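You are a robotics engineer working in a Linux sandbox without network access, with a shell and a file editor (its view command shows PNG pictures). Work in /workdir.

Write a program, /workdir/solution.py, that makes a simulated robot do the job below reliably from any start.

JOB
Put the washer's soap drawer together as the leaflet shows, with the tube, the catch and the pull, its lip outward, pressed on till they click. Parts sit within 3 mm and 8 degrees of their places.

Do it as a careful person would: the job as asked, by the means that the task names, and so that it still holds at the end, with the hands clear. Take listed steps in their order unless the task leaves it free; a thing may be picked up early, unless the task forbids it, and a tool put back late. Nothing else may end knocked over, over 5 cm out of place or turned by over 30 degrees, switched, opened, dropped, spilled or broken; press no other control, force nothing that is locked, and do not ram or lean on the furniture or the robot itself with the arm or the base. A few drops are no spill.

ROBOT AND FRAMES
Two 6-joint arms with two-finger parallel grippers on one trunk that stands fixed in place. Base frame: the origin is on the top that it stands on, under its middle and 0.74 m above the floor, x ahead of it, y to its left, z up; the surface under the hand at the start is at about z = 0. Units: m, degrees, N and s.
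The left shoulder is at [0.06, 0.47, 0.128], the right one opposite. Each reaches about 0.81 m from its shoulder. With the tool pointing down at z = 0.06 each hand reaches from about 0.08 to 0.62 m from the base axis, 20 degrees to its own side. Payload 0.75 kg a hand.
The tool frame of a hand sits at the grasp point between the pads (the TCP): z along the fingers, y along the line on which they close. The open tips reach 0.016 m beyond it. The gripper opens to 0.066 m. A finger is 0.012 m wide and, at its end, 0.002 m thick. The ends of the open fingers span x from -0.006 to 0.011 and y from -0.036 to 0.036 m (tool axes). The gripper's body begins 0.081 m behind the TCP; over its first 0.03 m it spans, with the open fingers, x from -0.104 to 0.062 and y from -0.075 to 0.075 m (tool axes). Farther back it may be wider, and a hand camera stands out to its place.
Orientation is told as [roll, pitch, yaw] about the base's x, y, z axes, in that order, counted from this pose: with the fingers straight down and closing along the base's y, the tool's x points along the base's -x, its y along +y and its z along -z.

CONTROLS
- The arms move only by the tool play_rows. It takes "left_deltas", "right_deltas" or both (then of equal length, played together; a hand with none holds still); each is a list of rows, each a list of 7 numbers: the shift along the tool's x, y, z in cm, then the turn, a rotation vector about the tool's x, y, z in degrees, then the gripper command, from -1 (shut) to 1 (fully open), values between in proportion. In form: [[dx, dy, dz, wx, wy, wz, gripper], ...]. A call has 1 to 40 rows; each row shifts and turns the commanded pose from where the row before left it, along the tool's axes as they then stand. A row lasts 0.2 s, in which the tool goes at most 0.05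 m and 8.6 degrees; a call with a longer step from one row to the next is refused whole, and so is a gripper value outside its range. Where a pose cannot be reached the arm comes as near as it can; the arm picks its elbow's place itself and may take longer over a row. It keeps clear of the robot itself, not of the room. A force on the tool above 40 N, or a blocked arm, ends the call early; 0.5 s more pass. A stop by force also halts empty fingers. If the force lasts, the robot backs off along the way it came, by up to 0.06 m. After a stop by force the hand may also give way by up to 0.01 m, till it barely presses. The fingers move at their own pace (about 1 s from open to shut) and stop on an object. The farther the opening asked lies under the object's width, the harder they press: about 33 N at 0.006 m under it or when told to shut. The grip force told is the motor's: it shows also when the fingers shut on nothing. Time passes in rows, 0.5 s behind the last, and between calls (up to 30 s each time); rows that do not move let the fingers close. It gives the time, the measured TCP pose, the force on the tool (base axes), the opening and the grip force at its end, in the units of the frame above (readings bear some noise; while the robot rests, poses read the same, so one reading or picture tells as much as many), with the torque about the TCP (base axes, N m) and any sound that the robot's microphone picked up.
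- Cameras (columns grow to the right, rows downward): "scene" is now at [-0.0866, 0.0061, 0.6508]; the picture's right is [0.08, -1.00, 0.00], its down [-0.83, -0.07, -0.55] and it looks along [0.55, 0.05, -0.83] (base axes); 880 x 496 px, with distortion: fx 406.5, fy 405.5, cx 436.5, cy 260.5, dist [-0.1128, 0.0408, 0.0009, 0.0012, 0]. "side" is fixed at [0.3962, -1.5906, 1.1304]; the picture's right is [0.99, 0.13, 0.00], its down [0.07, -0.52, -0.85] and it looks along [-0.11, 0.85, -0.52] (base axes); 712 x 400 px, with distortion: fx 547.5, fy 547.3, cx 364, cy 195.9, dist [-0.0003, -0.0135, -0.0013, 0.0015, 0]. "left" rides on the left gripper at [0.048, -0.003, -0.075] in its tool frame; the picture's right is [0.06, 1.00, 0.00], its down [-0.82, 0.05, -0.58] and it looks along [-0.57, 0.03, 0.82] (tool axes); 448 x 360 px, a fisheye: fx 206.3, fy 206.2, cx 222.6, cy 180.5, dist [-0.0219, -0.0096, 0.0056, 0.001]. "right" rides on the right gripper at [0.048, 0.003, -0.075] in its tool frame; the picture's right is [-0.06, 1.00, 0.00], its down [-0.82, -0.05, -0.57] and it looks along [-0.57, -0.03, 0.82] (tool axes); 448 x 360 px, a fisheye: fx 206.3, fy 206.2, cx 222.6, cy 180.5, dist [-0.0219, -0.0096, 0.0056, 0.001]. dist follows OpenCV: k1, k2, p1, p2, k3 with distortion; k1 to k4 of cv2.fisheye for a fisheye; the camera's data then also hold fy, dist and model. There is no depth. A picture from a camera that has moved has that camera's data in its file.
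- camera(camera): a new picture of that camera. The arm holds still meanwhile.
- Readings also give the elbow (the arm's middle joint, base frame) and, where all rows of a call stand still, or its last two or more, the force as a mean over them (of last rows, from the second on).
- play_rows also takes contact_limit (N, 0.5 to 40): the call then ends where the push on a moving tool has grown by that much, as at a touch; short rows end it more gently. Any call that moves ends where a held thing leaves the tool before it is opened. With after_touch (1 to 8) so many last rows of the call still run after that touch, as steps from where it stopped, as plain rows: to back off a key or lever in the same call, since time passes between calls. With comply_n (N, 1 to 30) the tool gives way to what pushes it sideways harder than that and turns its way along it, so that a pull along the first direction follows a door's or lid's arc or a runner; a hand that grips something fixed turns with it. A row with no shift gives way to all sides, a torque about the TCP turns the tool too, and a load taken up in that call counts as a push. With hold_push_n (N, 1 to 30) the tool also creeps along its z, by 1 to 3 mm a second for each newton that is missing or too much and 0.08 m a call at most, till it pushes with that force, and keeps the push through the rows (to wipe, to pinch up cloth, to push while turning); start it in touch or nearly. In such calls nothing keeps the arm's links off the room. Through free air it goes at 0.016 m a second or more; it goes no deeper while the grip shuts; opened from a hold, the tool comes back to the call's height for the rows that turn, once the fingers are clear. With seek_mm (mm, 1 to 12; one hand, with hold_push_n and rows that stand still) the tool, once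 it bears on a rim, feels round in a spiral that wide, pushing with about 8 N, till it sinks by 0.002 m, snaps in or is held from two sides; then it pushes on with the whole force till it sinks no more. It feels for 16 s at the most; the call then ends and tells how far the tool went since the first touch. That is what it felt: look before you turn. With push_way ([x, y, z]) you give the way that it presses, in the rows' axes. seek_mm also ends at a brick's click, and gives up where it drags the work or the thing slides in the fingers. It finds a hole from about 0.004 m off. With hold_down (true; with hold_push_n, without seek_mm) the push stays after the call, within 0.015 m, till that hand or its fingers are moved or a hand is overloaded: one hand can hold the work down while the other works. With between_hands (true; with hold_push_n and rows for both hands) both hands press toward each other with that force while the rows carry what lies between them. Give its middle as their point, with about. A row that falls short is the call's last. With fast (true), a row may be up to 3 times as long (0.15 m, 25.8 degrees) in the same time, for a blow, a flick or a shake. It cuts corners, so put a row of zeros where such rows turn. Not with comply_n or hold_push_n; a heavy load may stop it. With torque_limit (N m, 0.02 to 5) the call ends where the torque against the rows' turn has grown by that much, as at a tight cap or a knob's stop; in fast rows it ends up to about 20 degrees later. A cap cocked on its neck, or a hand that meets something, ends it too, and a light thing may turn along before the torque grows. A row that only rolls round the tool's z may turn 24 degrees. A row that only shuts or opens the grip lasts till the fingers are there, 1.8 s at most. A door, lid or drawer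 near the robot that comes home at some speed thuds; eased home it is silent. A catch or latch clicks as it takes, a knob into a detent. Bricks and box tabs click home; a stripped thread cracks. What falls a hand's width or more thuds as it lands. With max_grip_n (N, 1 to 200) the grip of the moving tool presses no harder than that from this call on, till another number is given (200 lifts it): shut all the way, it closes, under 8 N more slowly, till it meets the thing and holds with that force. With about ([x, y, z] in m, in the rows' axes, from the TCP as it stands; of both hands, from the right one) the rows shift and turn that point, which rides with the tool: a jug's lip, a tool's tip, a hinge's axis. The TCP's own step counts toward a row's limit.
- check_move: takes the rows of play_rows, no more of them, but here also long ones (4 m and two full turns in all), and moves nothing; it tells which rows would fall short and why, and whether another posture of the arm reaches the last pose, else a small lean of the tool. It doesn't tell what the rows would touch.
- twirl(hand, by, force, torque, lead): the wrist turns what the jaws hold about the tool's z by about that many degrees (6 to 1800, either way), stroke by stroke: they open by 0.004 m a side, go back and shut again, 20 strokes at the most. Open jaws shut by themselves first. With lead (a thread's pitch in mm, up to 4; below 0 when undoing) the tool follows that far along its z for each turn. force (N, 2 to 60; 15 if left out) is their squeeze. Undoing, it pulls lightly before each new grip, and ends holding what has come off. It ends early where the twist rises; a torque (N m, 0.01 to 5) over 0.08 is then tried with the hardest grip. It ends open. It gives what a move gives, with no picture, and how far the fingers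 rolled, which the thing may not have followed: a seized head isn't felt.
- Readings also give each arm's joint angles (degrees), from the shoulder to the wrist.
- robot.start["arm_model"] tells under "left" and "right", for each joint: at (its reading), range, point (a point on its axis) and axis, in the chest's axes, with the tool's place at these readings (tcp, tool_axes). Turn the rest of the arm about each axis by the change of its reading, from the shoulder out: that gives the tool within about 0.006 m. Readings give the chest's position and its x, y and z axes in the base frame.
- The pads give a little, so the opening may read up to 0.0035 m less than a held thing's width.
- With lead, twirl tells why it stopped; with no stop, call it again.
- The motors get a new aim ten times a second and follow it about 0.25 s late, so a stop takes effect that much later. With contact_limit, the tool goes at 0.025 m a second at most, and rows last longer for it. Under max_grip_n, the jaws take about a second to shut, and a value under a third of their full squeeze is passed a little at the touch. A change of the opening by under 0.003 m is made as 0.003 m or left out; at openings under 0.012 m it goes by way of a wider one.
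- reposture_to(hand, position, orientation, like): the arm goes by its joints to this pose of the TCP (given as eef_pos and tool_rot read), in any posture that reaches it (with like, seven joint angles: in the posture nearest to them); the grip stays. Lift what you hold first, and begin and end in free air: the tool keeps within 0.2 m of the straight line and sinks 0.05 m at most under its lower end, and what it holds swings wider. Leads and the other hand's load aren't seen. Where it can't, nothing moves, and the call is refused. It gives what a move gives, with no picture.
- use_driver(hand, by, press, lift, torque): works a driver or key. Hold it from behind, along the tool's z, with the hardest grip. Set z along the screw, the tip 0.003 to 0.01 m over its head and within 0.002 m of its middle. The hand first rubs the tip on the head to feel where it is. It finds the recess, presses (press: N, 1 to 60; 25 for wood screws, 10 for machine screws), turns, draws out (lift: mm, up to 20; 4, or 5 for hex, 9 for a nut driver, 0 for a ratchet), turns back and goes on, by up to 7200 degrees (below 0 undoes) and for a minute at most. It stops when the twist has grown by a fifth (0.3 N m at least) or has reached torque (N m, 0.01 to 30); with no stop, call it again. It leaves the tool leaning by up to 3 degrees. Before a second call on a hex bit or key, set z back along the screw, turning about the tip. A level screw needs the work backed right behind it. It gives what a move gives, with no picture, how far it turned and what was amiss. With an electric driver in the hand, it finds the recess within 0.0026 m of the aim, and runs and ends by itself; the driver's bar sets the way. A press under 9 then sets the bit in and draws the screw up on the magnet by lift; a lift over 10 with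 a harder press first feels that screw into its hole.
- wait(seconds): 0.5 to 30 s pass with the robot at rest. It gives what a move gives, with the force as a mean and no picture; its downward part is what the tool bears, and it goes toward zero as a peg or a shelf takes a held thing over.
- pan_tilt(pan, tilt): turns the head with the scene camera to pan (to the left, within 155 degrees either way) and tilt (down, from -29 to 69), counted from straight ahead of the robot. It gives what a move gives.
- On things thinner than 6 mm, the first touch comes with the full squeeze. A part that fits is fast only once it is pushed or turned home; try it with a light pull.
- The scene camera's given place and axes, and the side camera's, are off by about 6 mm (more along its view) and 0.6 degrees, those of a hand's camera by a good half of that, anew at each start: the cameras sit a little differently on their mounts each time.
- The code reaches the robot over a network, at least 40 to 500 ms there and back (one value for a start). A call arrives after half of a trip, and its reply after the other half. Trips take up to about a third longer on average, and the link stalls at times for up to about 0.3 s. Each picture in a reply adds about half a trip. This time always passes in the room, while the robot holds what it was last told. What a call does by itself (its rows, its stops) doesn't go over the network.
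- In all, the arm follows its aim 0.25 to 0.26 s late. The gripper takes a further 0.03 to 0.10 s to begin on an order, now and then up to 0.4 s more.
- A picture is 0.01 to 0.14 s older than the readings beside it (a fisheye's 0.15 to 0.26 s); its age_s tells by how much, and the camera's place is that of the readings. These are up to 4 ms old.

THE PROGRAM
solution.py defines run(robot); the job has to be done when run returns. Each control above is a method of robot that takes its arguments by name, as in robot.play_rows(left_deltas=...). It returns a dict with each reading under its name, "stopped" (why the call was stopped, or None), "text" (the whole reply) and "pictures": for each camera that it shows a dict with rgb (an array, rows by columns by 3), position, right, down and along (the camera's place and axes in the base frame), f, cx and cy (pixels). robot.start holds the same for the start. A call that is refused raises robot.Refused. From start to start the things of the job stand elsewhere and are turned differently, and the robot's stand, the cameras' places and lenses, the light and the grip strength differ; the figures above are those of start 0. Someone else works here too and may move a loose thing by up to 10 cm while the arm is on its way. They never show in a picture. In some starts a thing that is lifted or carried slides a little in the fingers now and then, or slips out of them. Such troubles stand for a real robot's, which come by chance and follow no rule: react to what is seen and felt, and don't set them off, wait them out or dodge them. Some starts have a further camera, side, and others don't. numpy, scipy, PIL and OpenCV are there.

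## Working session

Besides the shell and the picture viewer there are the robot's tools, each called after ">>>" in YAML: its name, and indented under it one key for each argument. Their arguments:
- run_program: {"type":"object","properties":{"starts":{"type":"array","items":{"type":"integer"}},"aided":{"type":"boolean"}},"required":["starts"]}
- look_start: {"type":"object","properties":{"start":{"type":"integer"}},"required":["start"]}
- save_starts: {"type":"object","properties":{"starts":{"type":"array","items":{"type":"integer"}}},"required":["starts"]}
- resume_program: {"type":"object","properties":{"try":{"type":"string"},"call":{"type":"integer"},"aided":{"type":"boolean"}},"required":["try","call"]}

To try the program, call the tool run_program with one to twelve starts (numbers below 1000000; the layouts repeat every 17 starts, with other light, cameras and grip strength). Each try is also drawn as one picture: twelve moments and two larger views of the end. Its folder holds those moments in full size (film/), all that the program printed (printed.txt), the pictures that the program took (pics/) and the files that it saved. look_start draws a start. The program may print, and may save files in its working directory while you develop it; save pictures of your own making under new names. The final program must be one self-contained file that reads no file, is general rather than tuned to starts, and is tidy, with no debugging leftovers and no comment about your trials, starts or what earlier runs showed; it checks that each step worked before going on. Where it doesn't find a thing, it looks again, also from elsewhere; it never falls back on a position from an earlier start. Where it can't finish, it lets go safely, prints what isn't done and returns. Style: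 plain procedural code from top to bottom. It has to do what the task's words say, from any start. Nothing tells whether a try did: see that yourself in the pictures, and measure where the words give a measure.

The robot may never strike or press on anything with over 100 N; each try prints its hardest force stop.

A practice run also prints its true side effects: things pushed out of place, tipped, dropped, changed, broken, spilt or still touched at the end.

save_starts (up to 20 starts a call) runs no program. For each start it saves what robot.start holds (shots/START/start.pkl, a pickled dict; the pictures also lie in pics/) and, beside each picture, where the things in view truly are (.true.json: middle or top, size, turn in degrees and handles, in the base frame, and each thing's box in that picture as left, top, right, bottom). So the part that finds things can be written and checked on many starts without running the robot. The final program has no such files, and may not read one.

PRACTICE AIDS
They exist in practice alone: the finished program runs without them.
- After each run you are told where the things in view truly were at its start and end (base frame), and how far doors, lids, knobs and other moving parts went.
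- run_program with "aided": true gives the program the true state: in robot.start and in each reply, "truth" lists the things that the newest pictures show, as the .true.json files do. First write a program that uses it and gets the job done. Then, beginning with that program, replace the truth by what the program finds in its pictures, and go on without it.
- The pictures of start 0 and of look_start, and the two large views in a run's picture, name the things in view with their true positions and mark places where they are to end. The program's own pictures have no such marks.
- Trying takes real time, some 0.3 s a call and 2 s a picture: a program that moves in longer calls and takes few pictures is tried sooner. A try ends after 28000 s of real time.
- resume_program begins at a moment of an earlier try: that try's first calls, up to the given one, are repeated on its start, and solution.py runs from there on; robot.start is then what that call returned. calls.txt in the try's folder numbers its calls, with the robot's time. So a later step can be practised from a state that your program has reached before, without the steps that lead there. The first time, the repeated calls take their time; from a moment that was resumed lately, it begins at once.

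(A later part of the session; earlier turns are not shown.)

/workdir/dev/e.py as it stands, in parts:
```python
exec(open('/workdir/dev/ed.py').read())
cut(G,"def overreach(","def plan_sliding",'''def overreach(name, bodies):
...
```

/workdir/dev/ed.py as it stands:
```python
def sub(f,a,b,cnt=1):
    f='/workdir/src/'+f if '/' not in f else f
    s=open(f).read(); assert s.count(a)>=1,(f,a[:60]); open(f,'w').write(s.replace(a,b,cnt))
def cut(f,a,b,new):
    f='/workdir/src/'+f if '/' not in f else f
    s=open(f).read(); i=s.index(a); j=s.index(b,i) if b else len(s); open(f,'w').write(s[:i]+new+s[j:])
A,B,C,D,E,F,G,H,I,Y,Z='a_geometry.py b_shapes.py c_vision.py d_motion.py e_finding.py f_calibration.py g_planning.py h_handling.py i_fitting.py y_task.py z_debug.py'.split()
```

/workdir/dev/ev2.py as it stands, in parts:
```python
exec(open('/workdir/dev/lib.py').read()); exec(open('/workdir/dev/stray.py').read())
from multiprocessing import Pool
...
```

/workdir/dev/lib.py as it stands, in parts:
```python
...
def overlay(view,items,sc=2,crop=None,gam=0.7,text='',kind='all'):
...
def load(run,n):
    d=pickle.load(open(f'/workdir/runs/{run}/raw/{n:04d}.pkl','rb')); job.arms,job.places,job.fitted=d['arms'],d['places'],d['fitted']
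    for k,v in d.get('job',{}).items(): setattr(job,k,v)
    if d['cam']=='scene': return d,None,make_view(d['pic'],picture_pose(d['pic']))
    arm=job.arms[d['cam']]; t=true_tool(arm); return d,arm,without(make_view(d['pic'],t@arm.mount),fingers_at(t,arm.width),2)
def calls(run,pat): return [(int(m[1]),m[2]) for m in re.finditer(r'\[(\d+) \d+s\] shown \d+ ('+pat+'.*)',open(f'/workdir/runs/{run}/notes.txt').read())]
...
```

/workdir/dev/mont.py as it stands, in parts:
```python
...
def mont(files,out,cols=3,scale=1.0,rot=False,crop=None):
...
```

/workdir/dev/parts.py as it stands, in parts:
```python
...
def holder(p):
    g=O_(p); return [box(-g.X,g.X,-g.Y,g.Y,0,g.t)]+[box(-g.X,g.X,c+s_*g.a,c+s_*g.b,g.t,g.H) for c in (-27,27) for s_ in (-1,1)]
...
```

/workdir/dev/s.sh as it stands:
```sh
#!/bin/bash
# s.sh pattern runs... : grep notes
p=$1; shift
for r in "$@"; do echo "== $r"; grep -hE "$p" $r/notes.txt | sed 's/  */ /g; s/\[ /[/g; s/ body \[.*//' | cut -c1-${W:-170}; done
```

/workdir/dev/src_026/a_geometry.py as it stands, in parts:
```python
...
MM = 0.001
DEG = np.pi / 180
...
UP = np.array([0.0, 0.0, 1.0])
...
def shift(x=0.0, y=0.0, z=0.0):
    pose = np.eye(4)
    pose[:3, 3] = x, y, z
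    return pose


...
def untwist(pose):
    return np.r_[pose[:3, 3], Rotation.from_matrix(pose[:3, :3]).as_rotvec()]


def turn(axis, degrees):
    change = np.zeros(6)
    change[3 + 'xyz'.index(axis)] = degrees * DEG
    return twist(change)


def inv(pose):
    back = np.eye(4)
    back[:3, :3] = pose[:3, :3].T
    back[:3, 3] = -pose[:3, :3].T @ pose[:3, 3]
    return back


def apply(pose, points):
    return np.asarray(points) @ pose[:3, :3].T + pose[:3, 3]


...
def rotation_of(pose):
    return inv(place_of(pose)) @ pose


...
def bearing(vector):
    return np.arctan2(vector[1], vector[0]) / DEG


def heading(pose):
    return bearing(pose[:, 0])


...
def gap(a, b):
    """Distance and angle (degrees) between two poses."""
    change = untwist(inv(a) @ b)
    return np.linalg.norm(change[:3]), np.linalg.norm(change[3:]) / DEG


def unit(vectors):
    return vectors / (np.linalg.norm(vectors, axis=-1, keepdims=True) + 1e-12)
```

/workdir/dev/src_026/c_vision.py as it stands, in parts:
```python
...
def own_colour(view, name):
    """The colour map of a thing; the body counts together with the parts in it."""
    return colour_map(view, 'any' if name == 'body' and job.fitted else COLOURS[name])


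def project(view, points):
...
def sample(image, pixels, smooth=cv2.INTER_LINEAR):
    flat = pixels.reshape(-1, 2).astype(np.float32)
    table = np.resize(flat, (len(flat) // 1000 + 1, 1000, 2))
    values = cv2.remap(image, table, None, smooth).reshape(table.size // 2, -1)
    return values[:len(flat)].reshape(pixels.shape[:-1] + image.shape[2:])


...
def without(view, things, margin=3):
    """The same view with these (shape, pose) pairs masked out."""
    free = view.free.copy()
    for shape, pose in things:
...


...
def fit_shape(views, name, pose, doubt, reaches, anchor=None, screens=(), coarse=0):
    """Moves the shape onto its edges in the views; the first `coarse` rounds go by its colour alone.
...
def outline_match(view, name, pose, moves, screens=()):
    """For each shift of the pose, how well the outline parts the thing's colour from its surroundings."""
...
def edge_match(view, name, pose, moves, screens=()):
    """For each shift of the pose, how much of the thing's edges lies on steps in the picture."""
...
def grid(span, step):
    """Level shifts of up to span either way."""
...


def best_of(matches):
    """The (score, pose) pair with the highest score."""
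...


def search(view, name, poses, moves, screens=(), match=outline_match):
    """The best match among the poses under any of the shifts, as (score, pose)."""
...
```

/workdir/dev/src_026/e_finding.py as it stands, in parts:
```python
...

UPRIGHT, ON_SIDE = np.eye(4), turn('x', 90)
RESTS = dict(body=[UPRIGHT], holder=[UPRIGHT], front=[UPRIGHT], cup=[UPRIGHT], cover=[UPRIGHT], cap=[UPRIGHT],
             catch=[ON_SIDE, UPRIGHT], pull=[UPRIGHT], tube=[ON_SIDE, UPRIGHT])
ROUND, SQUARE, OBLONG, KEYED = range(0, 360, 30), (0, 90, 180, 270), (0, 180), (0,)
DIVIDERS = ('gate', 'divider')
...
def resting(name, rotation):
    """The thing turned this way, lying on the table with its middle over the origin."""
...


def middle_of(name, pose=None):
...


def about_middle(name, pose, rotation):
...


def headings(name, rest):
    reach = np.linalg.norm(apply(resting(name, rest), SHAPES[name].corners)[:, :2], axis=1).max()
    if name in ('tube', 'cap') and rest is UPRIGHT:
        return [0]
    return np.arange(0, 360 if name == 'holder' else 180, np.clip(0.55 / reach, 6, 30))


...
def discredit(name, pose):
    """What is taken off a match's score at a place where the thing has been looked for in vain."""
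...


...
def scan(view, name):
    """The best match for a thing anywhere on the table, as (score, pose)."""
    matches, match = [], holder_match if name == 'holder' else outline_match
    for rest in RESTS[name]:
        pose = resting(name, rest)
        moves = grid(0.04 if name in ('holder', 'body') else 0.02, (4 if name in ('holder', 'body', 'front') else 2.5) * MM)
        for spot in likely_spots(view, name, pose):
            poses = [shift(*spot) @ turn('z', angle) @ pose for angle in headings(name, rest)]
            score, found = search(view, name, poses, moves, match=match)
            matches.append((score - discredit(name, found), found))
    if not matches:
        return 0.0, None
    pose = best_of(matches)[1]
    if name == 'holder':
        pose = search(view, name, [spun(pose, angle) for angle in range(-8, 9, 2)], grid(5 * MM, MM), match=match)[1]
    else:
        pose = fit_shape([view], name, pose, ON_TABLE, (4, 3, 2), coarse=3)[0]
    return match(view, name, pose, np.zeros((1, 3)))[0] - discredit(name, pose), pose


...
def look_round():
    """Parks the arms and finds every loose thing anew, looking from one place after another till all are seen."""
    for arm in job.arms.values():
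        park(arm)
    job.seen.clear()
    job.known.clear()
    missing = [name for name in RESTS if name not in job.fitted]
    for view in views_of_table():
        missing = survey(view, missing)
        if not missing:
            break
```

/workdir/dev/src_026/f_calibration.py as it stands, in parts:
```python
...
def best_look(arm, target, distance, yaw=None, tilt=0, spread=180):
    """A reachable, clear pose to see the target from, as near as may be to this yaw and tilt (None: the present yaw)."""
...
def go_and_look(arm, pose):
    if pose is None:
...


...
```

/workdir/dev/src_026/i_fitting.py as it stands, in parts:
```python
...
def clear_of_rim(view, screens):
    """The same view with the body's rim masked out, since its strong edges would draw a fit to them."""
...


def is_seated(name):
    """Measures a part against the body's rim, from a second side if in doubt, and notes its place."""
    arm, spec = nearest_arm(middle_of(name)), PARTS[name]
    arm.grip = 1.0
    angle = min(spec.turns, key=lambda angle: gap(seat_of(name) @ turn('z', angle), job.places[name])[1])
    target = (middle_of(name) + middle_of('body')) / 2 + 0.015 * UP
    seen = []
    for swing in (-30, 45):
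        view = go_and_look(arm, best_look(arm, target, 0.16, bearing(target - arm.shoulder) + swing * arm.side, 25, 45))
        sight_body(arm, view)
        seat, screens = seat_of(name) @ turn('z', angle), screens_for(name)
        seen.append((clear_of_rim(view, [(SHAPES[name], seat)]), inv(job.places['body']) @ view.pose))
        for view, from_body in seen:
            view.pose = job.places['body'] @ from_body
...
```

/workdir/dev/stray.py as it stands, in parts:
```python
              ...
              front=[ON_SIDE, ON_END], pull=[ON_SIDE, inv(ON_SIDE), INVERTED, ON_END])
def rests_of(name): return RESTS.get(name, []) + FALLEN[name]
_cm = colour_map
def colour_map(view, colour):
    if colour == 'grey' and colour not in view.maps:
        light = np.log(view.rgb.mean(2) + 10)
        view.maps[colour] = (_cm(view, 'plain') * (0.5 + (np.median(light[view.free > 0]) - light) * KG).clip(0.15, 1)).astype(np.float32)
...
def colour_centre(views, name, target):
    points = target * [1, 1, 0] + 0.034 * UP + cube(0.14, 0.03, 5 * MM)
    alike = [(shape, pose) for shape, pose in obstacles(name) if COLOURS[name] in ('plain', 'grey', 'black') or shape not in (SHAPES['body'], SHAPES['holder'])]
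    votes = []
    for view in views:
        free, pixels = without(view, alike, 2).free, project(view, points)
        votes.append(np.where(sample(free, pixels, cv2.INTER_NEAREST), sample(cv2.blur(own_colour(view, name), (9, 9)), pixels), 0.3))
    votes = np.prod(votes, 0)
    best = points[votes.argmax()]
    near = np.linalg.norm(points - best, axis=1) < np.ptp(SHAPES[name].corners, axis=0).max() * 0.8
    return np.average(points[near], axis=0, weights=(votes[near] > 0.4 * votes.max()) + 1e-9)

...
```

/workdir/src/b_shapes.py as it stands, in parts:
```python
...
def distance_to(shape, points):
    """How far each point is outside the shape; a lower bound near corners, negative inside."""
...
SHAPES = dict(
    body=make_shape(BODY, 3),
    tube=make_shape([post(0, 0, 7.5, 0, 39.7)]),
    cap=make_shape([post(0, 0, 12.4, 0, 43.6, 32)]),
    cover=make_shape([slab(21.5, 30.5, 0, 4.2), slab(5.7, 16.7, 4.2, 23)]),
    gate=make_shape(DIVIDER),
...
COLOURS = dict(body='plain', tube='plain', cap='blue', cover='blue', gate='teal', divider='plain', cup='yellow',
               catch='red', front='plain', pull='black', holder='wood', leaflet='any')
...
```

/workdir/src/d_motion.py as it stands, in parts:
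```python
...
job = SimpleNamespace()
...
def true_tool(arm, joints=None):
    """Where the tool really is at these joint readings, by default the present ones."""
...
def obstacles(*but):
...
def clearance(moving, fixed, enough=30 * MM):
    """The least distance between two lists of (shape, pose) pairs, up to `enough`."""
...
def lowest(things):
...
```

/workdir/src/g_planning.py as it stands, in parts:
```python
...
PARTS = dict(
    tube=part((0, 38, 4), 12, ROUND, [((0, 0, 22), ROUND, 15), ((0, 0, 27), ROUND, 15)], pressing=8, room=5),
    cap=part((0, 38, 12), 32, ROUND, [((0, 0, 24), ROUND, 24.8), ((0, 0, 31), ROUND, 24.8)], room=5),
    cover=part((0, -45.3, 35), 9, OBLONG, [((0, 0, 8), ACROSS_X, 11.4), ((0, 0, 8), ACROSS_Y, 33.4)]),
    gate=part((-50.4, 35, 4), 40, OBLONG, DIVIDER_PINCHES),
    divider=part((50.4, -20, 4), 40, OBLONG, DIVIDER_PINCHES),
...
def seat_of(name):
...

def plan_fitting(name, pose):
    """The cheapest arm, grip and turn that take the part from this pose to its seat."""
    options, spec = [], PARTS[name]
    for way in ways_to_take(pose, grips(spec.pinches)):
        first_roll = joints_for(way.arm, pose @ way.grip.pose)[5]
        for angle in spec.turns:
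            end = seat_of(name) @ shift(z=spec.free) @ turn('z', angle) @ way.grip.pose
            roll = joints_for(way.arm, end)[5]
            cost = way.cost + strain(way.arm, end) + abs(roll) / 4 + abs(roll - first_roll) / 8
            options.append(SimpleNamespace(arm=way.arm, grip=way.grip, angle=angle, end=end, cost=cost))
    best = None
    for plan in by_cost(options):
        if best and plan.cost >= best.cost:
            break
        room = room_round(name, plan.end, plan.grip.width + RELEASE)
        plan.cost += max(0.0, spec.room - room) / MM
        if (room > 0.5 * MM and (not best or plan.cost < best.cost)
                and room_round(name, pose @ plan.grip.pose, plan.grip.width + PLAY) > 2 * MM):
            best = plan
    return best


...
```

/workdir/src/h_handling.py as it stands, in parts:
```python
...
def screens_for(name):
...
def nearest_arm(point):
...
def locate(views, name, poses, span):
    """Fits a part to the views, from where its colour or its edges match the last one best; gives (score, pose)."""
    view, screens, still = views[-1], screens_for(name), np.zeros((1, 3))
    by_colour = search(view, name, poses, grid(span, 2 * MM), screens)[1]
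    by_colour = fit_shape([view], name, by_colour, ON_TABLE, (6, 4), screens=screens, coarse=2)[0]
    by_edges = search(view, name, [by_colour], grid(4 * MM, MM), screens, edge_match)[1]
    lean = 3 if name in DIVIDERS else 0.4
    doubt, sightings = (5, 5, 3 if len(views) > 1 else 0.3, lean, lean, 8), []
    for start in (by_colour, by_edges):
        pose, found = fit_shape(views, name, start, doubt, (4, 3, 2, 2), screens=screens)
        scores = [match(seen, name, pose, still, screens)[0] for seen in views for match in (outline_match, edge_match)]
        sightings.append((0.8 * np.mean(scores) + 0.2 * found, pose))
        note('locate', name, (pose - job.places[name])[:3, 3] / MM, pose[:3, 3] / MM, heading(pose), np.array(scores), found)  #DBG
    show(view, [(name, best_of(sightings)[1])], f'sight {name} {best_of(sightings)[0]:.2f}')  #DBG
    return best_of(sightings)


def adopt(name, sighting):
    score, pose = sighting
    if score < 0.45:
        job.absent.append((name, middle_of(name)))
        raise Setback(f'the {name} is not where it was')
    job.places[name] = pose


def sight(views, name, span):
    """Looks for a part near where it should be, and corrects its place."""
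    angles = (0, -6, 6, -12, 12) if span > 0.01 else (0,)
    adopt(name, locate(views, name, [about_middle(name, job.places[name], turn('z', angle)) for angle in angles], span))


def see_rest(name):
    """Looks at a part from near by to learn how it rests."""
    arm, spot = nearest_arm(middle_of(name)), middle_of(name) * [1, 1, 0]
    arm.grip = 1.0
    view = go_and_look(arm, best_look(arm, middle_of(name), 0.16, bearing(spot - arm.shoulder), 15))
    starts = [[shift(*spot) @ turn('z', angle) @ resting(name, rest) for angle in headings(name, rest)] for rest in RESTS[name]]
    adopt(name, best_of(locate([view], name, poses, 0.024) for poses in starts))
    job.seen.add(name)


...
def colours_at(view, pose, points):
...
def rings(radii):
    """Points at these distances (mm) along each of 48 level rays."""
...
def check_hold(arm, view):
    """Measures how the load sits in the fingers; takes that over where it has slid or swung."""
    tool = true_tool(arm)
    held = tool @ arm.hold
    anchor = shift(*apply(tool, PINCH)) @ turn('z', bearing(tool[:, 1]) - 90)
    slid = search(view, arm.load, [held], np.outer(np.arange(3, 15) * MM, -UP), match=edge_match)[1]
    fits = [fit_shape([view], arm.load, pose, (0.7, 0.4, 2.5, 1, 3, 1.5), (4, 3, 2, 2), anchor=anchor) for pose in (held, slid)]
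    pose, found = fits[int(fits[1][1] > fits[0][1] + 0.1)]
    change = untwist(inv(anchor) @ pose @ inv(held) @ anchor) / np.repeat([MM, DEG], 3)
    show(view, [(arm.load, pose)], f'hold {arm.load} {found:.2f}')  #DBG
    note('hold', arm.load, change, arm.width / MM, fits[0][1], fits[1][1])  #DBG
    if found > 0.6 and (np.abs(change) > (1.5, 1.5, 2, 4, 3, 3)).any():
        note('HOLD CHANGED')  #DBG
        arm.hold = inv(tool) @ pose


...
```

View /workdir/pics/m.png

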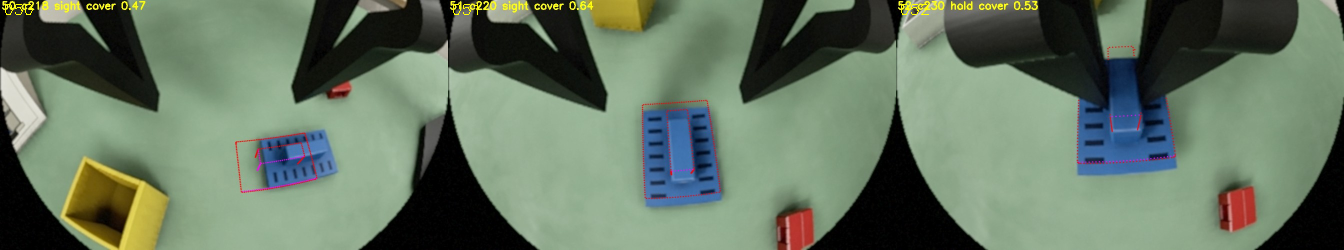

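```bash
cd /workdir; python - <<'EOF'
import re,glob,numpy as np,collections
S=collections.defaultdict(list); Hh=collections.defaultdict(list); Se=collections.defaultdict(list)
for f in glob.glob('runs/02[47]_*/notes.txt'):
    t=open(f).read()
    for m in re.finditer(r'shown (\d+) sight (\w+) ([\d.-]+)',t): S[m[2]].append((float(m[3]),f[5:16],m[1]))
    for m in re.finditer(r'shown (\d+) hold (\w+) ([\d.-]+)',t): Hh[m[2]].append(float(m[3]))
    for m in re.finditer(r'shown (\d+) seated (\w+) ([\d.-]+)',t): Se[m[2]].append(float(m[3]))
for n,v in S.items():
    v.sort(); print(n,len(v),np.percentile([x[0] for x in v],[5,20,50]).round(2),[(a,b[1:3]+b[-2:],c) for a,b,c in v[:4]],'hold',np.percentile(Hh[n],[0,5,50]).round(2),'seat',np.percentile(Se[n] or [0],[0,50]).round(2))
EOF
W=190 dev/s.sh "locate cup|sight cup|SETB|scan cup" runs/027_start83 | head; W=190 dev/s.sh "locate cap|sight cap|SETB|scan cap" runs/027_start73 | head
```

```text
tube 260 [0.37 0.58 0.66] [(0.0, '2768', '53'), (0.0, '2768', '59'), (0.21, '2455', '37'), (0.31, '2458', '21')] hold [0.63 0.76 0.92] seat [0.76 0.77]
cap 52 [0.1  0.78 0.86] [(0.02, '2458', '43'), (0.02, '2773', '41'), (0.09, '2451', '62'), (0.11, '2451', '52')] hold [0.83 0.91 0.97] seat [0.75 0.92]
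cover 46 [0.88 0.91 0.94] [(0.47, '2784', '50'), (0.64, '2784', '51'), (0.87, '2462', '42'), (0.89, '2770', '45')] hold [0.51 0.55 0.86] seat [0.75 0.93]
gate 51 [0.26 0.63 0.73] [(0.24, '2463', '75'), (0.25, '2463', '85'), (0.26, '2463', '105'), (0.26, '2463', '125')] hold [0.68 0.81 0.94] seat [0.73 0.88]
divider 42 [0.6  0.69 0.74] [(0.52, '2769', '72'), (0.57, '2778', '74'), (0.6, '2461', '70'), (0.62, '2769', '73')] hold [0.77 0.8  0.94] seat [0.67 0.84]
cup 44 [0.83 0.92 0.96] [(0.25, '2783', '78'), (0.8, '2769', '81'), (0.82, '2770', '71'), (0.86, '2770', '72')] hold [0.88 0.92 0.98] seat [0.97 1.  ]
catch 207 [0.55 0.8  0.87] [(0.17, '2456', '130'), (0.18, '2456', '143'), (0.21, '2456', '117'), (0.21, '2456', '156')] hold [0.77 0.88 0.97] seat [0. 0.]
front 84 [0.72 0.77 0.9 ] [(0.7, '2457', '148'), (0.7, '2771', '129'), (0.71, '2464', '109'), (0.72, '2455', '122')] hold [0.75 0.82 0.94] seat [0.31 0.93]
pull 140 [0.6  0.67 0.81] [(0.56, '2773', '128'), (0.58, '2784', '154'), (0.59, '2461', '123'), (0.59, '2462', '126')] hold [0.93 0.96 1.  ] seat [0. 0.]
== runs/027_start83
[4 8s] scan cup 0.90
[29 70s] scan cup 0.90
[54 135s] scan cup 0.90
[375 670s] locate cup [0.37 0.42 1.19] [250.64 -165.75 1.21] 76.87 [1. 0.92] 1.00
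[375 670s] locate cup [0.37 0.42 1.19] [250.64 -165.75 1.21] 76.87 [1. 0.92] 1.00
[375 670s] shown 77 sight cup 0.96
[377 675s] locate cup [-5.4 -5.64 0.83] [245.24 -171.39 2.05] 78.04 [0.06 0.38 0. 0.1 ] 0.27
[377 675s] locate cup [-2.18 -10.89 -0.78] [248.47 -176.63 0.43] 76.59 [0.33 0.47 0. 0.13] 0.34
[377 675s] shown 78 sight cup 0.25
== runs/027_start73
[4 6s] scan cap 0.82
[29 77s] scan cap 0.82
[54 149s] scan cap 0.88
[168 386s] locate cap [-30.05 -30.08 -0. ] [26.68 -232.12 -0.01] -0.98 [0. 0.05] 0.00
[168 386s] locate cap [-31.32 -29.99 -0. ] [25.41 -232.03 -0.01] -0.97 [0. 0.05] 0.00
[168 386s] shown 41 sight cap 0.02
[168 386s] SETBACK the cap is not where it was
[171 392s] scan cap 0.73
[173 414s] locate cap [-4.92 0.56 -0.22] [-34.41 -181.11 -0.22] 15.84 [0.93 0.86] 1.00
```

```bash
cd /workdir; grep -H "left the tool" runs/*/notes.txt | grep SETBACK | cut -c1-60; grep -H -A1 "SETBACK.*left the tool" runs/*/notes.txt | grep LOAD | cut -c1-120; echo; grep -hE "DROPPED" runs/026*/notes.txt | sed 's/  */ /g; s/ body \[.*//; s/^\[[^]]*\] DROPPED //; s/\[[0-9, ]*\] //' | sort | cut -c1-110
```

```text
runs/024_start55/notes.txt:[557 982s] SETBACK stopped in row
runs/024_start58/notes.txt:[527 1020s] SETBACK stopped in ro
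runs/027_start68/notes.txt:[148 312s] SETBACK stopped in row

cap [ 13. 171.76 26.9 ] TRUE [ 11.97 180.95] z[0.0, 0.044] tilt 0 yaw -56.0
cap [ 50.31 189.44 32.05] TRUE [ 46.2 197.56] z[0.0, 0.044] tilt 0 yaw -40.0
cap [-1.76 37.82 61.74] TRUE [-1.37 38.86] z[0.012, 0.056] tilt 0 yaw -36.0
cap [-105.04 213.67 33.37] TRUE [-70.39 194.2 ] z[-0.001, 0.026] tilt 90 yaw -125.0
cap [-148.1 46.73 33.73] TRUE [-146.09 49.97] z[0.0, 0.044] tilt 0 yaw -128.0
cap [-160.96 114.25 36.89] TRUE [-132.21 99.7 ] z[-0.005, 0.03] tilt 90 yaw 59.0
cap [168.82 46.59 34.49] TRUE [170.29 45.05] z[0.0, 0.044] tilt 0 yaw -12.0
cap [234.83 -40.21 33.19] TRUE [231.35 -28.37] z[0.0, 0.044] tilt 0 yaw 55.0
catch [ 0.94 86.49 57.08] TRUE [-326.11 -230.55] z[0.0, 0.015] tilt 90 yaw 32.0
catch [ 1.73 90.8 61.64] TRUE [-0.41 87.89] z[0.035, 0.055] tilt 0 yaw 178.0
catch [-0.12 85.6 54.66] TRUE [ 0.19 88.25] z[0.035, 0.055] tilt 0 yaw -178.0
catch [-167.01 142.46 35.79] TRUE [-168.37 141.03] z[0.035, 0.055] tilt 180 yaw -247.0
cover [ -0.64 -45.5 56.82] TRUE [-128.28 -200.75] z[0.0, 0.024] tilt 0 yaw -162.0
cover [ -0.67 -46.15 56.06] TRUE [ -0.57 -44.51] z[0.035, 0.059] tilt 0 yaw 0.0
cover [ -1.84 -47.59 61.79] TRUE [ 0.69 -39.45] z[0.035, 0.066] tilt 7 yaw -180.0
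cover [ 0.78 -44.88 61.73] TRUE [ 0.14 -44.59] z[0.035, 0.059] tilt 0 yaw 181.0
cover [ 188.8 -179.98 41.06] TRUE [ 188.2 -180.75] z[0.0, 0.024] tilt 0 yaw 139.0
cover [-149.49 367.77 39.12] TRUE [-160.16 369. ] z[0.0, 0.024] tilt 0 yaw -60.0
cover [-227.84 -149.94 35.74] TRUE [-223.44 -141.21] z[0.0, 0.024] tilt 0 yaw -2.0
cover [254.44 139.43 37.07] TRUE [255.96 135.46] z[0.0, 0.024] tilt 0 yaw 62.0
cup [ 15.22 215.71 29.04] TRUE [ 15.54 205.52] z[0.0, 0.054] tilt 0 yaw 74.0
cup [-148.37 -40.84 26.54] TRUE [-145.9 -34.86] z[0.0, 0.054] tilt 0 yaw -171.0
cup [-165.26 1.49 35.2 ] TRUE [-169.77 9.82] z[0.0, 0.054] tilt 0 yaw -9.0
cup [-215.33 -159.4 33.87] TRUE [-213.45 -149.69] z[0.0, 0.054] tilt 0 yaw -174.0
cup [44.37 52.03 58.2 ] TRUE [-231.14 -49.31] z[0.0, 0.054] tilt 0 yaw -167.0
cup [51.57 52.85 55.58] TRUE [48.12 51.91] z[0.02, 0.09] tilt 50 yaw 0.0
cup [53.11 50.48 57.22] TRUE [48.23 52.96] z[0.02, 0.091] tilt 49 yaw 0.0
divider [ -3.74 -195.33 35.8 ] TRUE [ 158.92 -265.62] z[-0.005, 0.014] tilt 84 yaw 73.0
divider [ 50.17 -18.03 55.13] TRUE [ 49.89 -34.97] z[0.0, 0.037] tilt 90 yaw -182.0
divider [ 50.75 -17.84 61.17] TRUE [ 268.6 -130.77] z[0.005, 0.061] tilt 2 yaw -168.0
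divider [ 51.32 -21.54 57.86] TRUE [ 49.8 -19.19] z[0.004, 0.06] tilt 1 yaw 0.0
divider [ 51.33 -18.21 54.19] TRUE [ 47.68 -17.32] z[0.02, 0.085] tilt 69 yaw -159.0
divider [-161.34 52.18 37.69] TRUE [-158.26 54.38] z[0.005, 0.061] tilt 5 yaw 22.0
divider [-66.64 231.24 39.36] TRUE [-63.5 228.12] z[0.005, 0.061] tilt 5 yaw -49.0
divider [153.85 -47.2 37.24] TRUE [109.76 -62.26] z[-0.006, 0.061] tilt 116 yaw 20.0
front [ -0.15 -85.94 51.98] TRUE [258.89 27.96] z[0.0, 0.063] tilt 0 yaw -187.0
front [ -0.55 -89.16 50.97] TRUE [ -5.16 -130.55] z[0.0, 0.014] tilt 90 yaw 183.0
front [ 1.35 -82.97 57.24] TRUE [ -2.69 -128.86] z[0.0, 0.014] tilt 90 yaw -180.0
front [-233.77 -93.11 31.66] TRUE [-234.1 -95.35] z[0.0, 0.063] tilt 0 yaw 20.0
gate [-150.72 157.98 36.47] TRUE [-163.42 161.55] z[0.005, 0.061] tilt 5 yaw -24.0
gate [-211.81 75.02 37.58] TRUE [-213.63 80.21] z[0.005, 0.061] tilt 5 yaw 18.0
gate [-49.02 36.01 55.92] TRUE [-49.44 36.92] z[0.0, 0.038] tilt 92 yaw -1.0
gate [-49.41 36.15 56.05] TRUE [-49.96 36.1 ] z[0.022, 0.091] tilt 58 yaw -180.0
gate [-51.46 34.34 55.54] TRUE [-47.09 34.32] z[0.031, 0.094] tilt 9 yaw 0.0
gate [-53.99 35.01 63.4 ] TRUE [-46.96 35.74] z[0.02, 0.084] tilt 69 yaw -180.0
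gate [194.75 -33.26 39.07] TRUE [203.56 -39.26] z[0.005, 0.061] tilt 0 yaw -198.0
gate [258.08 -73.14 38.05] TRUE [257.25 -77.93] z[0.005, 0.061] tilt 2 yaw -168.0
pull [ -0.8 -85.6 79.76] TRUE [ -17.21 -139.36] z[0.0, 0.014] tilt 0 yaw -201.0
pull [ 0.76 -86.21 83.14] TRUE [ -61.1 -194.83] z[0.0, 0.014] tilt 180 yaw 158.0
pull [ 2.71 -429.41 35.3 ] TRUE [424.25 -8.16] z[0.0, 0.014] tilt 0 yaw -45.0
pull [ 311.9 -109.89 32.58] TRUE [276.65 -95.3 ] z[0.0, 0.014] tilt 180 yaw -127.0
pull [-101.15 -273.23 31.58] TRUE [ -89.52 -225.36] z[0.0, 0.014] tilt 180 yaw 176.0
pull [-380.24 65.84 32.9 ] TRUE [-355.73 83.26] z[0.0, 0.02] tilt 90 yaw -66.0
pull [404.26 -44.5 35.12] TRUE [368.67 67.62] z[0.0, 0.014] tilt 0 yaw -258.0
tube [ 1.29 39.98 34.33] TRUE [ 0.07 37.77] z[0.005, 0.045] tilt 0 yaw 73.0
tube [ 54.36 -173.63 36.97] TRUE [ 42.81 -122.6 ] z[-0.003, 0.019] tilt 90 yaw 192.0
tube [-171.53 -129.21 31.77] TRUE [-172.88 -126.36] z[0.031, 0.072] tilt 180 yaw -110.0
tube [-254.31 -32.32 37.35] TRUE [-213.46 3.76] z[-0.002, 0.019] tilt 90 yaw -52.0
```

```bash
cd /workdir; python - <<'EOF'
exec(open('/workdir/dev/ed.py').read())
sub('/workdir/dev/stray.py',"""    alike = [(shape, pose) for shape, pose in obstacles(name) if COLOURS[name] in ('plain', 'grey', 'black') or shape not in (SHAPES['body'], SHAPES['holder'])]
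""","""    alike = obstacles(name) if COLOURS[name] in ('plain', 'grey', 'black') else obstacles(name, 'body', 'holder')
""")
EOF
time timeout 570 python dev/ev2.py 'cap|tube|pull|front|cup' 2>&1 | tail -30
```

```text
16 cup 0.85 err [ 3. -3. -0.] tilt 130/50 18s
21 tube 0.36 err [-1. 17. 16.] tilt 90/0 3s
21 pull 0.82 err [ 6. -1. -3.] tilt 3/180 1s
7 tube 0.66 err [ -1.  -3. -32.] tilt 1/180 0s
7 cap 0.94 err [ 19.  19. -10.] tilt 90/0 0s
7 cup 0.83 err [-60. 287.  32.] tilt 50/0 19s
7 front 0.90 err [ 109. -249.  -26.] tilt 91/0 11s
7 pull 0.84 err [ 3. 81. -1.] tilt 93/0 1s
9 pull 0.89 err [ 10. -16.  -1.] tilt 179/0 1s
21 good tub0.60 cap0.90 cup0.85 fro0.88 pul0.89 cap0.65 cup0.98 pul0.73 tub0.61 cap0.89 cup0.96 fro0.88 pul0.92 cap0.90 pul0.76 cap0.91 cup0.99 fro0.92 cap0.97 cup1.00 cap0.93
real	1m12.455s
user	2m17.923s
sys	0m0.474s
```

View /workdir/pics/m.png

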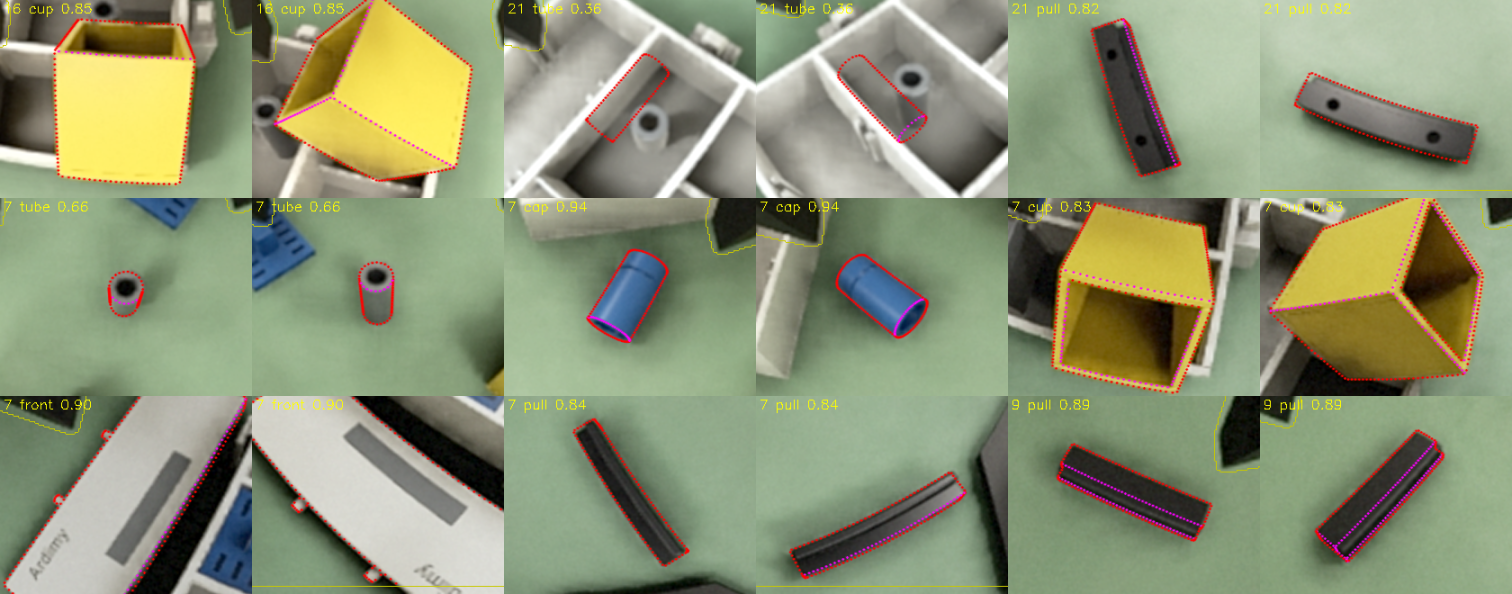

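```bash
cd /workdir; time timeout 570 python dev/ev2.py 'gate|divider|cover|catch' 2>&1 | tail -30
```

```text
14 divider 0.38 err [-22.  -2. -37.] tilt 108/69 9s
15 cover 0.78 err [ -5.  -0. -13.] tilt 179/0 17s
15 divider 0.43 err [-7. -0. 24.] tilt 93/90 15s
16 divider 0.42 err [-12.   8.  -1.] tilt 124/1 9s
21 cover 0.79 err [  2.   2. -13.] tilt 178/0 17s
22 divider 0.18 err [ -12. -200.   47.] tilt 174/84 8s
7 cover 0.80 err [-135.  154.   22.] tilt 177/0 17s
7 divider 0.47 err [-138. -197.   11.] tilt 88/2 15s
7 catch 0.73 err [-336.  344.   -1.] tilt 92/90 7s
9 catch 0.89 err [ 22.  20. -34.] tilt 2/180 0s
18 good cov0.94 gat0.67 div0.54 cov1.00 gat0.73 cat0.72 gat0.71 cov1.00 gat0.72 cat0.77 gat0.80 div0.59 cov0.79 gat0.78 gat0.75 cov0.97 gat0.81 div0.58
real	2m23.963s
user	4m43.320s
sys	0m1.794s
```

View /workdir/pics/m.png

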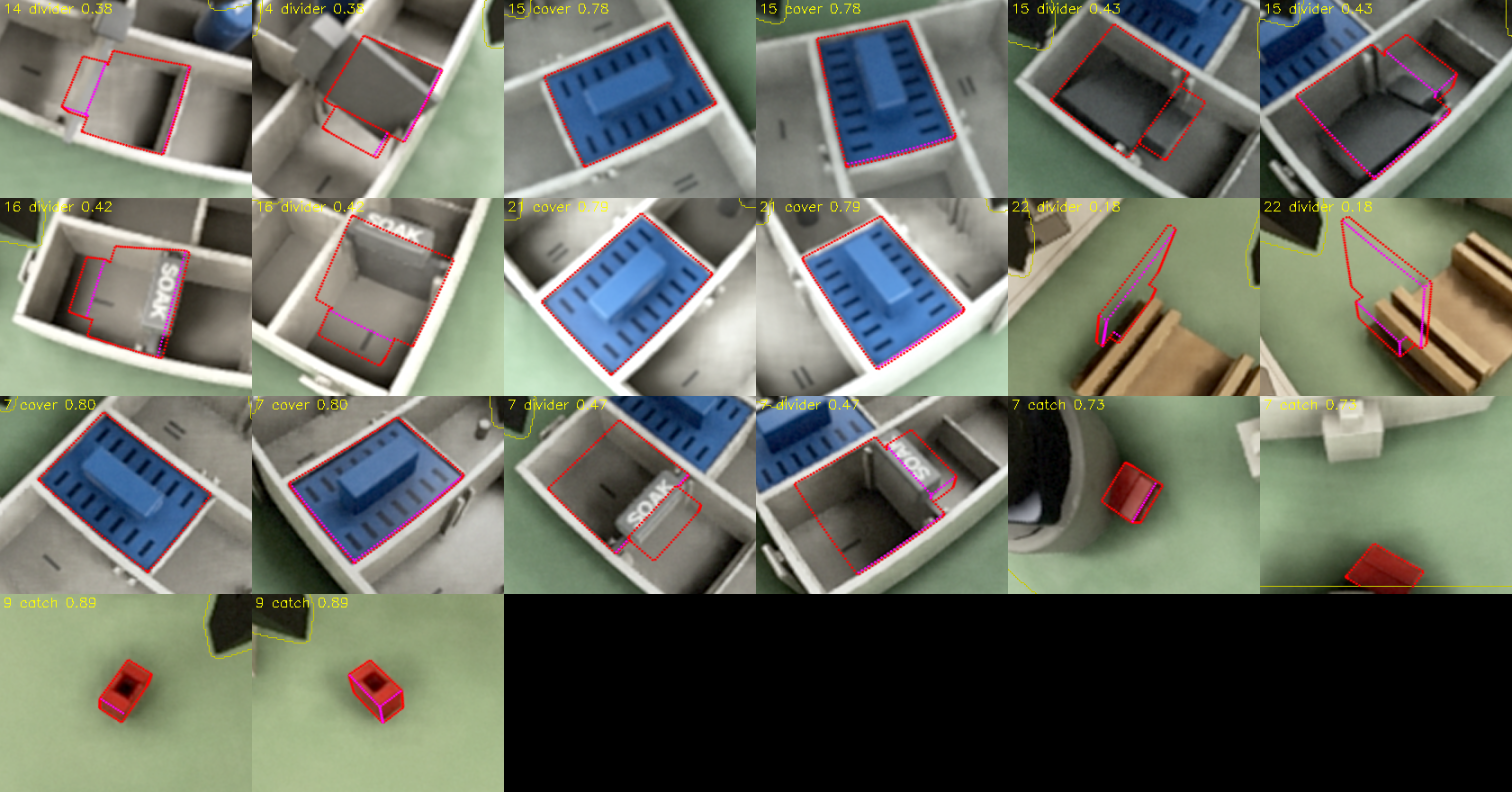

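```bash
cd /workdir; cp -r src dev/src_027; cat > /tmp/e.py <<'EOF'
exec(open('/workdir/dev/ed.py').read())
# ---- finding
sub(E,"UPRIGHT, ON_SIDE = np.eye(4), turn('x', 90)","UPRIGHT, ON_SIDE, ON_END = np.eye(4), turn('x', 90), turn('y', 90)")
sub(E,"""def headings(name, rest):""",'''def rests_of(name):
    return [UPRIGHT, ON_SIDE, ON_END] if name in job.strayed else RESTS[name]


def headings(name, rest):''')
sub(E,"360 if name == 'holder' else 180","360 if name in ('holder', *DIVIDERS) else 180")
sub(E,"    for rest in RESTS[name]:","    for rest in rests_of(name):")
sub(E,"""    missing = [name for name in RESTS if name not in job.fitted]
""","""    missing = [name for name in (*RESTS, *DIVIDERS) if name not in job.fitted
               and (discredit(name, job.places[name]) if name in job.strayed else name in RESTS)]
""")
sub(E,'''    """Parks the arms and finds every loose thing anew, looking from one place after another till all are seen."""''',
'''    """Parks the arms and finds the loose things anew, looking from one place after another till all are seen.

    A strayed part is left out, until it has been looked for in vain where it was last.
    """''')
# ---- sighting
sub(H,"lean = 3 if name in DIVIDERS else 0.4","lean = 3 if name in DIVIDERS or name in job.strayed else 0.4")
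sub(H,"    if score < 0.45:\n        job.absent","    if score < dict(cap=0.6, cover=0.68, cup=0.62).get(name, 0.45):\n        job.absent")
cut(H,"    angles = (0, -6, 6, -12, 12) if span","def see_rest","""    angles, pose = (0, -6, 6, -12, 12) if span > 0.01 else (0,), job.places[name]
    for _ in range(3):
        before = pose
        score, pose = locate(views, name, [about_middle(name, pose, turn('z', angle)) for angle in angles], span)
        if gap(before, pose)[0] < 0.8 * span:
            break
    adopt(name, (score, pose))


""")
cut(H,"    slid = search(view, arm.load, [held]","    change = untwist(inv(anchor) @ pose @ inv(held)","""    slides = np.outer(np.arange(3, 15) * MM, -UP), np.outer(np.r_[-8:-2, 3:9] * MM, anchor[:3, 0])
    starts = [held] + [search(view, arm.load, [held], moves, match=edge_match)[1] for moves in slides]
    fits = [fit_shape([view], arm.load, pose, (0.7, 0.4, 2.5, 1, 3, 1.5), (4, 3, 2, 2), anchor=anchor) for pose in starts]
    pose, found = fits[np.argmax([fit[1] - handicap for fit, handicap in zip(fits, (0, 0.1, 0.17))])]
""")
sub(H,"fits[0][1], fits[1][1])  #DBG","fits[0][1], fits[1][1], fits[2][1])  #DBG")
open('/workdir/src/j_strays.py','w').write('''# ---------------------------------------------------------------- dropped parts

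# Holes in a part's underside: their places along x, a radius inside them and one around them.
HOLES = dict(cap=((0,), 5, 11), pull=((-24.2, 24.2), 1.2, 5))


def cube(span, height, step):
    return np.vstack([grid(span, step) + z * UP for z in np.arange(-height, height + MM / 2, step)])


def joint_match(views, name, pose, moves, screens=()):
    return np.mean([outline_match(view, name, pose, moves, screens) for view in views], 0)


def hole_match(view, name, pose):
    """Whether a part's holes show dark where they should, from -1 to 1; 0 if they face away."""
    if name not in HOLES or unit(pose[:3, 3] - view.pose[:3, 3]) @ pose[:3, 2] < 0.3:
        return 0.0
    places, *radii = HOLES[name]
    inside, around = sum(colours_at(view, pose @ shift(x * MM), rings(radii)).mean((0, 2)) for x in places)
    return np.clip((0.8 - inside / around) / 0.2, -1, 1)


def colour_centre(views, name):
    """The middle of the space near the part's last place that has its colour in all the views."""
    points = middle_of(name) * [1, 1, 0] + 0.034 * UP + cube(0.14, 0.03, 5 * MM)
    alike = obstacles(name) if COLOURS[name] in ('plain', 'black') else obstacles(name, 'body', 'holder')
    votes = 1.0
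    for view in views:
        pixels = project(view, points)
        votes *= np.where(sample(without(view, alike, 2).free, pixels, cv2.INTER_NEAREST),
                          sample(cv2.blur(own_colour(view, name), (9, 9)), pixels), 0.3)
    near = np.linalg.norm(points - points[votes.argmax()], axis=1) < 0.8 * np.ptp(SHAPES[name].corners, axis=0).max()
    return np.average(points[near], axis=0, weights=(votes[near] > 0.4 * votes.max()) + 1e-9)


def judge(views, name, pose, doubt, coarse=0):
    """Fits a part from a guess and gives (score, pose); it counts against a pose to float or to cut into things."""
    screens, placed = screens_for(name), np.zeros((1, 3))
    if coarse:
        pose = fit_shape(views, name, pose, 2 * np.array(doubt), (10, 7, 5), screens=screens, coarse=coarse)[0]
    pose, found = fit_shape(views, name, pose, doubt, (4, 3, 2, 2), screens=screens)
    matches = [match(view, name, pose, placed, screens)[0] for view in views for match in (outline_match, edge_match)]
    holes = np.mean([hole_match(view, name, pose) for view in views])
    room = min(clearance([(SHAPES[name], pose)], screens), lowest([(SHAPES[name], pose)]))
    return 0.8 * np.mean(matches) + 0.2 * found + 0.15 * holes - 20 * max(0.0, abs(room) - 3 * MM), pose


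def lying_on_table(views, name, spot):
    for rest in rests_of(name):
        poses = [shift(*spot[:2]) @ turn('z', angle) @ resting(name, rest) for angle in headings(name, rest)]
        pose = search(views, name, poses, grid(0.024, 3 * MM), screens_for(name), joint_match)[1]
        score, pose = judge(views, name, pose, (4, 4, 1, *[3 if name in DIVIDERS else 0.5] * 2, 6), 3)
        yield score + 0.04, pose


def leaning(views, name, spot):
    """Sightings in any posture, as on the rim of the body or of the holder."""
    spins = [0] if PARTS[name].turns is ROUND else range(0, 180, 30)
    poses = [shift(*spot) @ turn('z', heading(job.places[name]) + angle) @ turn('y', tilt) @ turn('z', spin) @ shift(*-SHAPES[name].middle)
             for tilt in range(0, 181, 30) for angle in range(0, 360, 30 if tilt % 180 else 360) for spin in spins]
    matches = [search(views, name, [pose], cube(0.016, 0.024, 4 * MM), screens_for(name), joint_match) for pose in poses]
    return [judge(views, name, pose, (4, 4, 4, 8, 8, 8), 3) for _, pose in sorted(matches, key=lambda match: -match[0])[:14]]


def over_seat(views, name):
    lifts = np.outer(np.arange(0, PARTS[name].entry, MM), UP)
    seat = seat_of(name) @ turn('z', turn_in_seat(name))
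    for lift in (lifts[0], lifts[sum(edge_match(view, name, seat, lifts, screens_for(name)) for view in views).argmax()]):
        score, pose = judge(views, name, shift(*lift) @ seat, (1, 1, 2.5, 2, 2, 2))
        yield score + 0.1, pose


def lie_of(views, name):
    """How a part lies in these views, as (score, pose)."""
    if COLOURS[name] == 'plain':
        views = [clear_of_rim(view, []) for view in views]
    spot = colour_centre(views, name)
    sightings = list(lying_on_table(views, name, spot))
    if any(distance_to(SHAPES[other], apply(inv(job.places[other]), [spot])) < 0.035 for other in ('body', 'holder') if other in job.places):
        sightings += leaning(views, name, spot)
    middle = shift(*SHAPES[name].middle)
    best = best_of(sightings)[1]
    sightings += [judge(views, name, best @ middle @ turn(axis, 180) @ inv(middle), (3, 3, 3, 3, 3, 3), 3) for axis in 'xyz']
    note('lie', name, spot / MM, np.array([s[0] for s in sightings]))  #DBG
    return best_of(sightings + list(over_seat(views, name)))


def find_strayed(name):
    """Looks from three sides for a part that may lie in any posture, on the table or in the body."""
    arm, spot = nearest_arm(middle_of(name)), middle_of(name) * [1, 1, 0] + 0.025 * UP
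    arm.grip = 1.0
    job.fitted = [other for other in job.fitted if other != name]
    views = [go_and_look(arm, best_look(arm, spot, 0.18, bearing(spot - arm.shoulder) + swing, tilt, 45))
             for swing, tilt in ((0, 0), (-80, 15), (80, 15))]
    adopt(name, lie_of(views, name))
    if np.linalg.norm((middle_of(name) - spot)[:2]) < 0.06:
        job.seen.add(name)
    if clearance([(SHAPES[name], job.places[name])], [(SHAPES[other], job.places[other]) for other in ('body', *job.fitted)]) < 3 * MM:
        job.fitted.append(name)


''')
sub(G,"""def plan_fitting(name, pose):""",'''def turn_in_seat(name):
    """The one of the part's like turns in its seat that is nearest to how it stands."""
    return min(PARTS[name].turns, key=lambda angle: gap(seat_of(name) @ turn('z', angle), job.places[name])[1])


def plan_fitting(name, pose):''')
sub(I,"""    angle = min(spec.turns, key=lambda angle: gap(seat_of(name) @ turn('z', angle), job.places[name])[1])
""","""    angle = turn_in_seat(name)
""")
EOF
python /tmp/e.py; cat > dev/ev2.py <<'EOF'
exec(open('/workdir/dev/lib.py').read())
from multiprocessing import Pool
L=[]
def note(*a): L.append(a)
_hm=hole_match
def one(a):
    run,name,ns,at=a; t0=time.time(); L.clear()
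    views=[load(run,n)[2] for n in ns[:3]]; d=load(run,ns[-1])[0]
    ck=[x for x in calls(run,'hold '+name) if x[0]<ns[0]][-1][0]
    dd=pickle.load(open(f'/workdir/runs/{run}/raw/{ck:04d}.pkl','rb')); arm=dd['arms'][dd['cam']]
    job.places[name]=shift(*at)@rotation_of(true_tool(arm)@arm.hold); job.strayed.add(name)
    sc,pose=lie_of(views,name)
    tilt=np.arccos(pose[2,2].clip(-1,1))/DEG
    u=[project(v,middle_of(name,pose)) for v in views]; k=int(np.argmin([np.linalg.norm(x-[224,120]) for x in u]))
    v=views[k]; u=u[k].clip([60,50],[388,310]); im=overlay(v,[(name,pose)],1.5,(u[0]-60,u[1]-50,u[0]+60,u[1]+50),text=f'{run[9:]} {name} {sc:.2f} {tilt:.0f}')
    s=L[-1][3]
    return f"{run[9:]} {name} {sc:.2f} tilt {tilt:.0f} z {middle_of(name,pose)[2]*1000:.0f} table {s[:3].max():.2f} lean {s[3:-3].max(initial=0):.2f} flips {s[-3:]} {time.time()-t0:.0f}s", im
J=[]
for f in sorted(glob.glob('/workdir/runs/026*/notes.txt')):
    run=f.split('/')[-2]
    for m in re.finditer(r'DROPPED (\w+) (\[[^\]]*\]).*(\[np.*\])',open(f).read()):
        if len(sys.argv)>1 and not re.search(sys.argv[1],run[9:]+' '+m[1]): continue
        J.append((run,m[1],eval(m[2]),eval(m[3])))
J.sort(key=lambda j:j[1]); ims=[]
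with Pool(2) as p:
    for r,im in p.imap(one,J):
        print(r,flush=True); ims.append(im)
mont(ims,'/workdir/pics/m.png',8,1)
EOF
time timeout 570 python dev/ev2.py 'cap|tube|pull|front|cup' 2>&1 | tail -32
```

```text
11 cap 0.90 tilt 1 z 24 table 0.90 lean 0.00 flips [0.71 0.71 0.86] 0s
14 cap 0.71 tilt 1 z 34 table 0.65 lean 0.62 flips [0.46 0.47 0.61] 3s
15 cap 0.99 tilt 92 z 11 table 0.99 lean 0.00 flips [0.82 0.82 0.92] 0s
16 cap 0.90 tilt 1 z 21 table 0.90 lean 0.00 flips [0.72 0.72 0.86] 1s
21 cap 0.91 tilt 1 z 20 table 0.91 lean 0.00 flips [0.72 0.73 0.87] 0s
22 cap 1.02 tilt 90 z 11 table 1.02 lean 0.00 flips [0.93 0.93 0.98] 1s
7 cap 0.99 tilt 90 z 12 table 0.99 lean 0.00 flips [0.9  0.9  0.95] 0s
9 cap 0.93 tilt 0 z 22 table 0.93 lean 0.00 flips [0.74 0.74 0.88] 0s
11 cup 0.85 tilt 48 z 55 table 0.42 lean 0.85 flips [0.84 0.83 0.84] 12s
14 cup 0.98 tilt 0 z 28 table 0.98 lean 0.00 flips [0.93 0.93 0.94] 1s
15 cup 0.96 tilt 1 z 28 table 0.96 lean 0.00 flips [0.9  0.9  0.92] 1s
16 cup 0.49 tilt 91 z 31 table 0.49 lean 0.46 flips [0.46 0.46 0.45] 11s
21 cup 0.99 tilt 1 z 28 table 0.99 lean 0.00 flips [0.95 0.95 0.95] 1s
22 cup 1.00 tilt 1 z 24 table 1.00 lean 0.00 flips [0.95 0.96 0.96] 1s
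7 cup 0.55 tilt 104 z 59 table 0.35 lean 0.48 flips [0.51 0.51 0.55] 12s
11 front 0.93 tilt 89 z 5 table 0.92 lean 0.00 flips [0.93 0.93 0.88] 1s
15 front 0.86 tilt 91 z 6 table 0.86 lean 0.82 flips [0.78 0.78 0.82] 11s
21 front 0.92 tilt 0 z 29 table 0.92 lean 0.00 flips [0.76 0.77 0.88] 1s
7 front 0.90 tilt 91 z 6 table 0.90 lean 0.00 flips [0.81 0.81 0.86] 1s
11 pull 0.93 tilt 89 z 7 table 0.79 lean 0.00 flips [0.83 0.85 0.93] 1s
14 pull 0.69 tilt 1 z 5 table 0.69 lean 0.00 flips [0.41 0.45 0.66] 1s
15 pull 1.03 tilt 178 z 7 table 0.75 lean 0.00 flips [0.6  1.03 0.82] 1s
16 pull 0.89 tilt 180 z 4 table 0.71 lean 0.00 flips [0.89 0.59 0.41] 1s
21 pull 0.94 tilt 180 z 6 table 0.82 lean 0.00 flips [0.94 0.5  0.67] 1s
7 pull 0.92 tilt 89 z 6 table 0.84 lean 0.00 flips [0.79 0.92 0.91] 1s
9 pull 0.96 tilt 1 z 6 table 0.96 lean 0.00 flips [0.66 0.59 0.84] 1s
11 tube 0.67 tilt 91 z 9 table 0.67 lean 0.00 flips [0.64 0.64 0.64] 0s
15 tube 0.66 tilt 90 z 10 table 0.66 lean 0.00 flips [0.6  0.6  0.51] 0s
21 tube 0.57 tilt 2 z 26 table 0.09 lean 0.22 flips [0.22 0.21 0.22] 2s
7 tube 0.75 tilt 1 z 20 table 0.75 lean 0.00 flips [0.69 0.69 0.69] 0s
real	0m34.047s
user	1m5.164s
sys	0m0.524s
```

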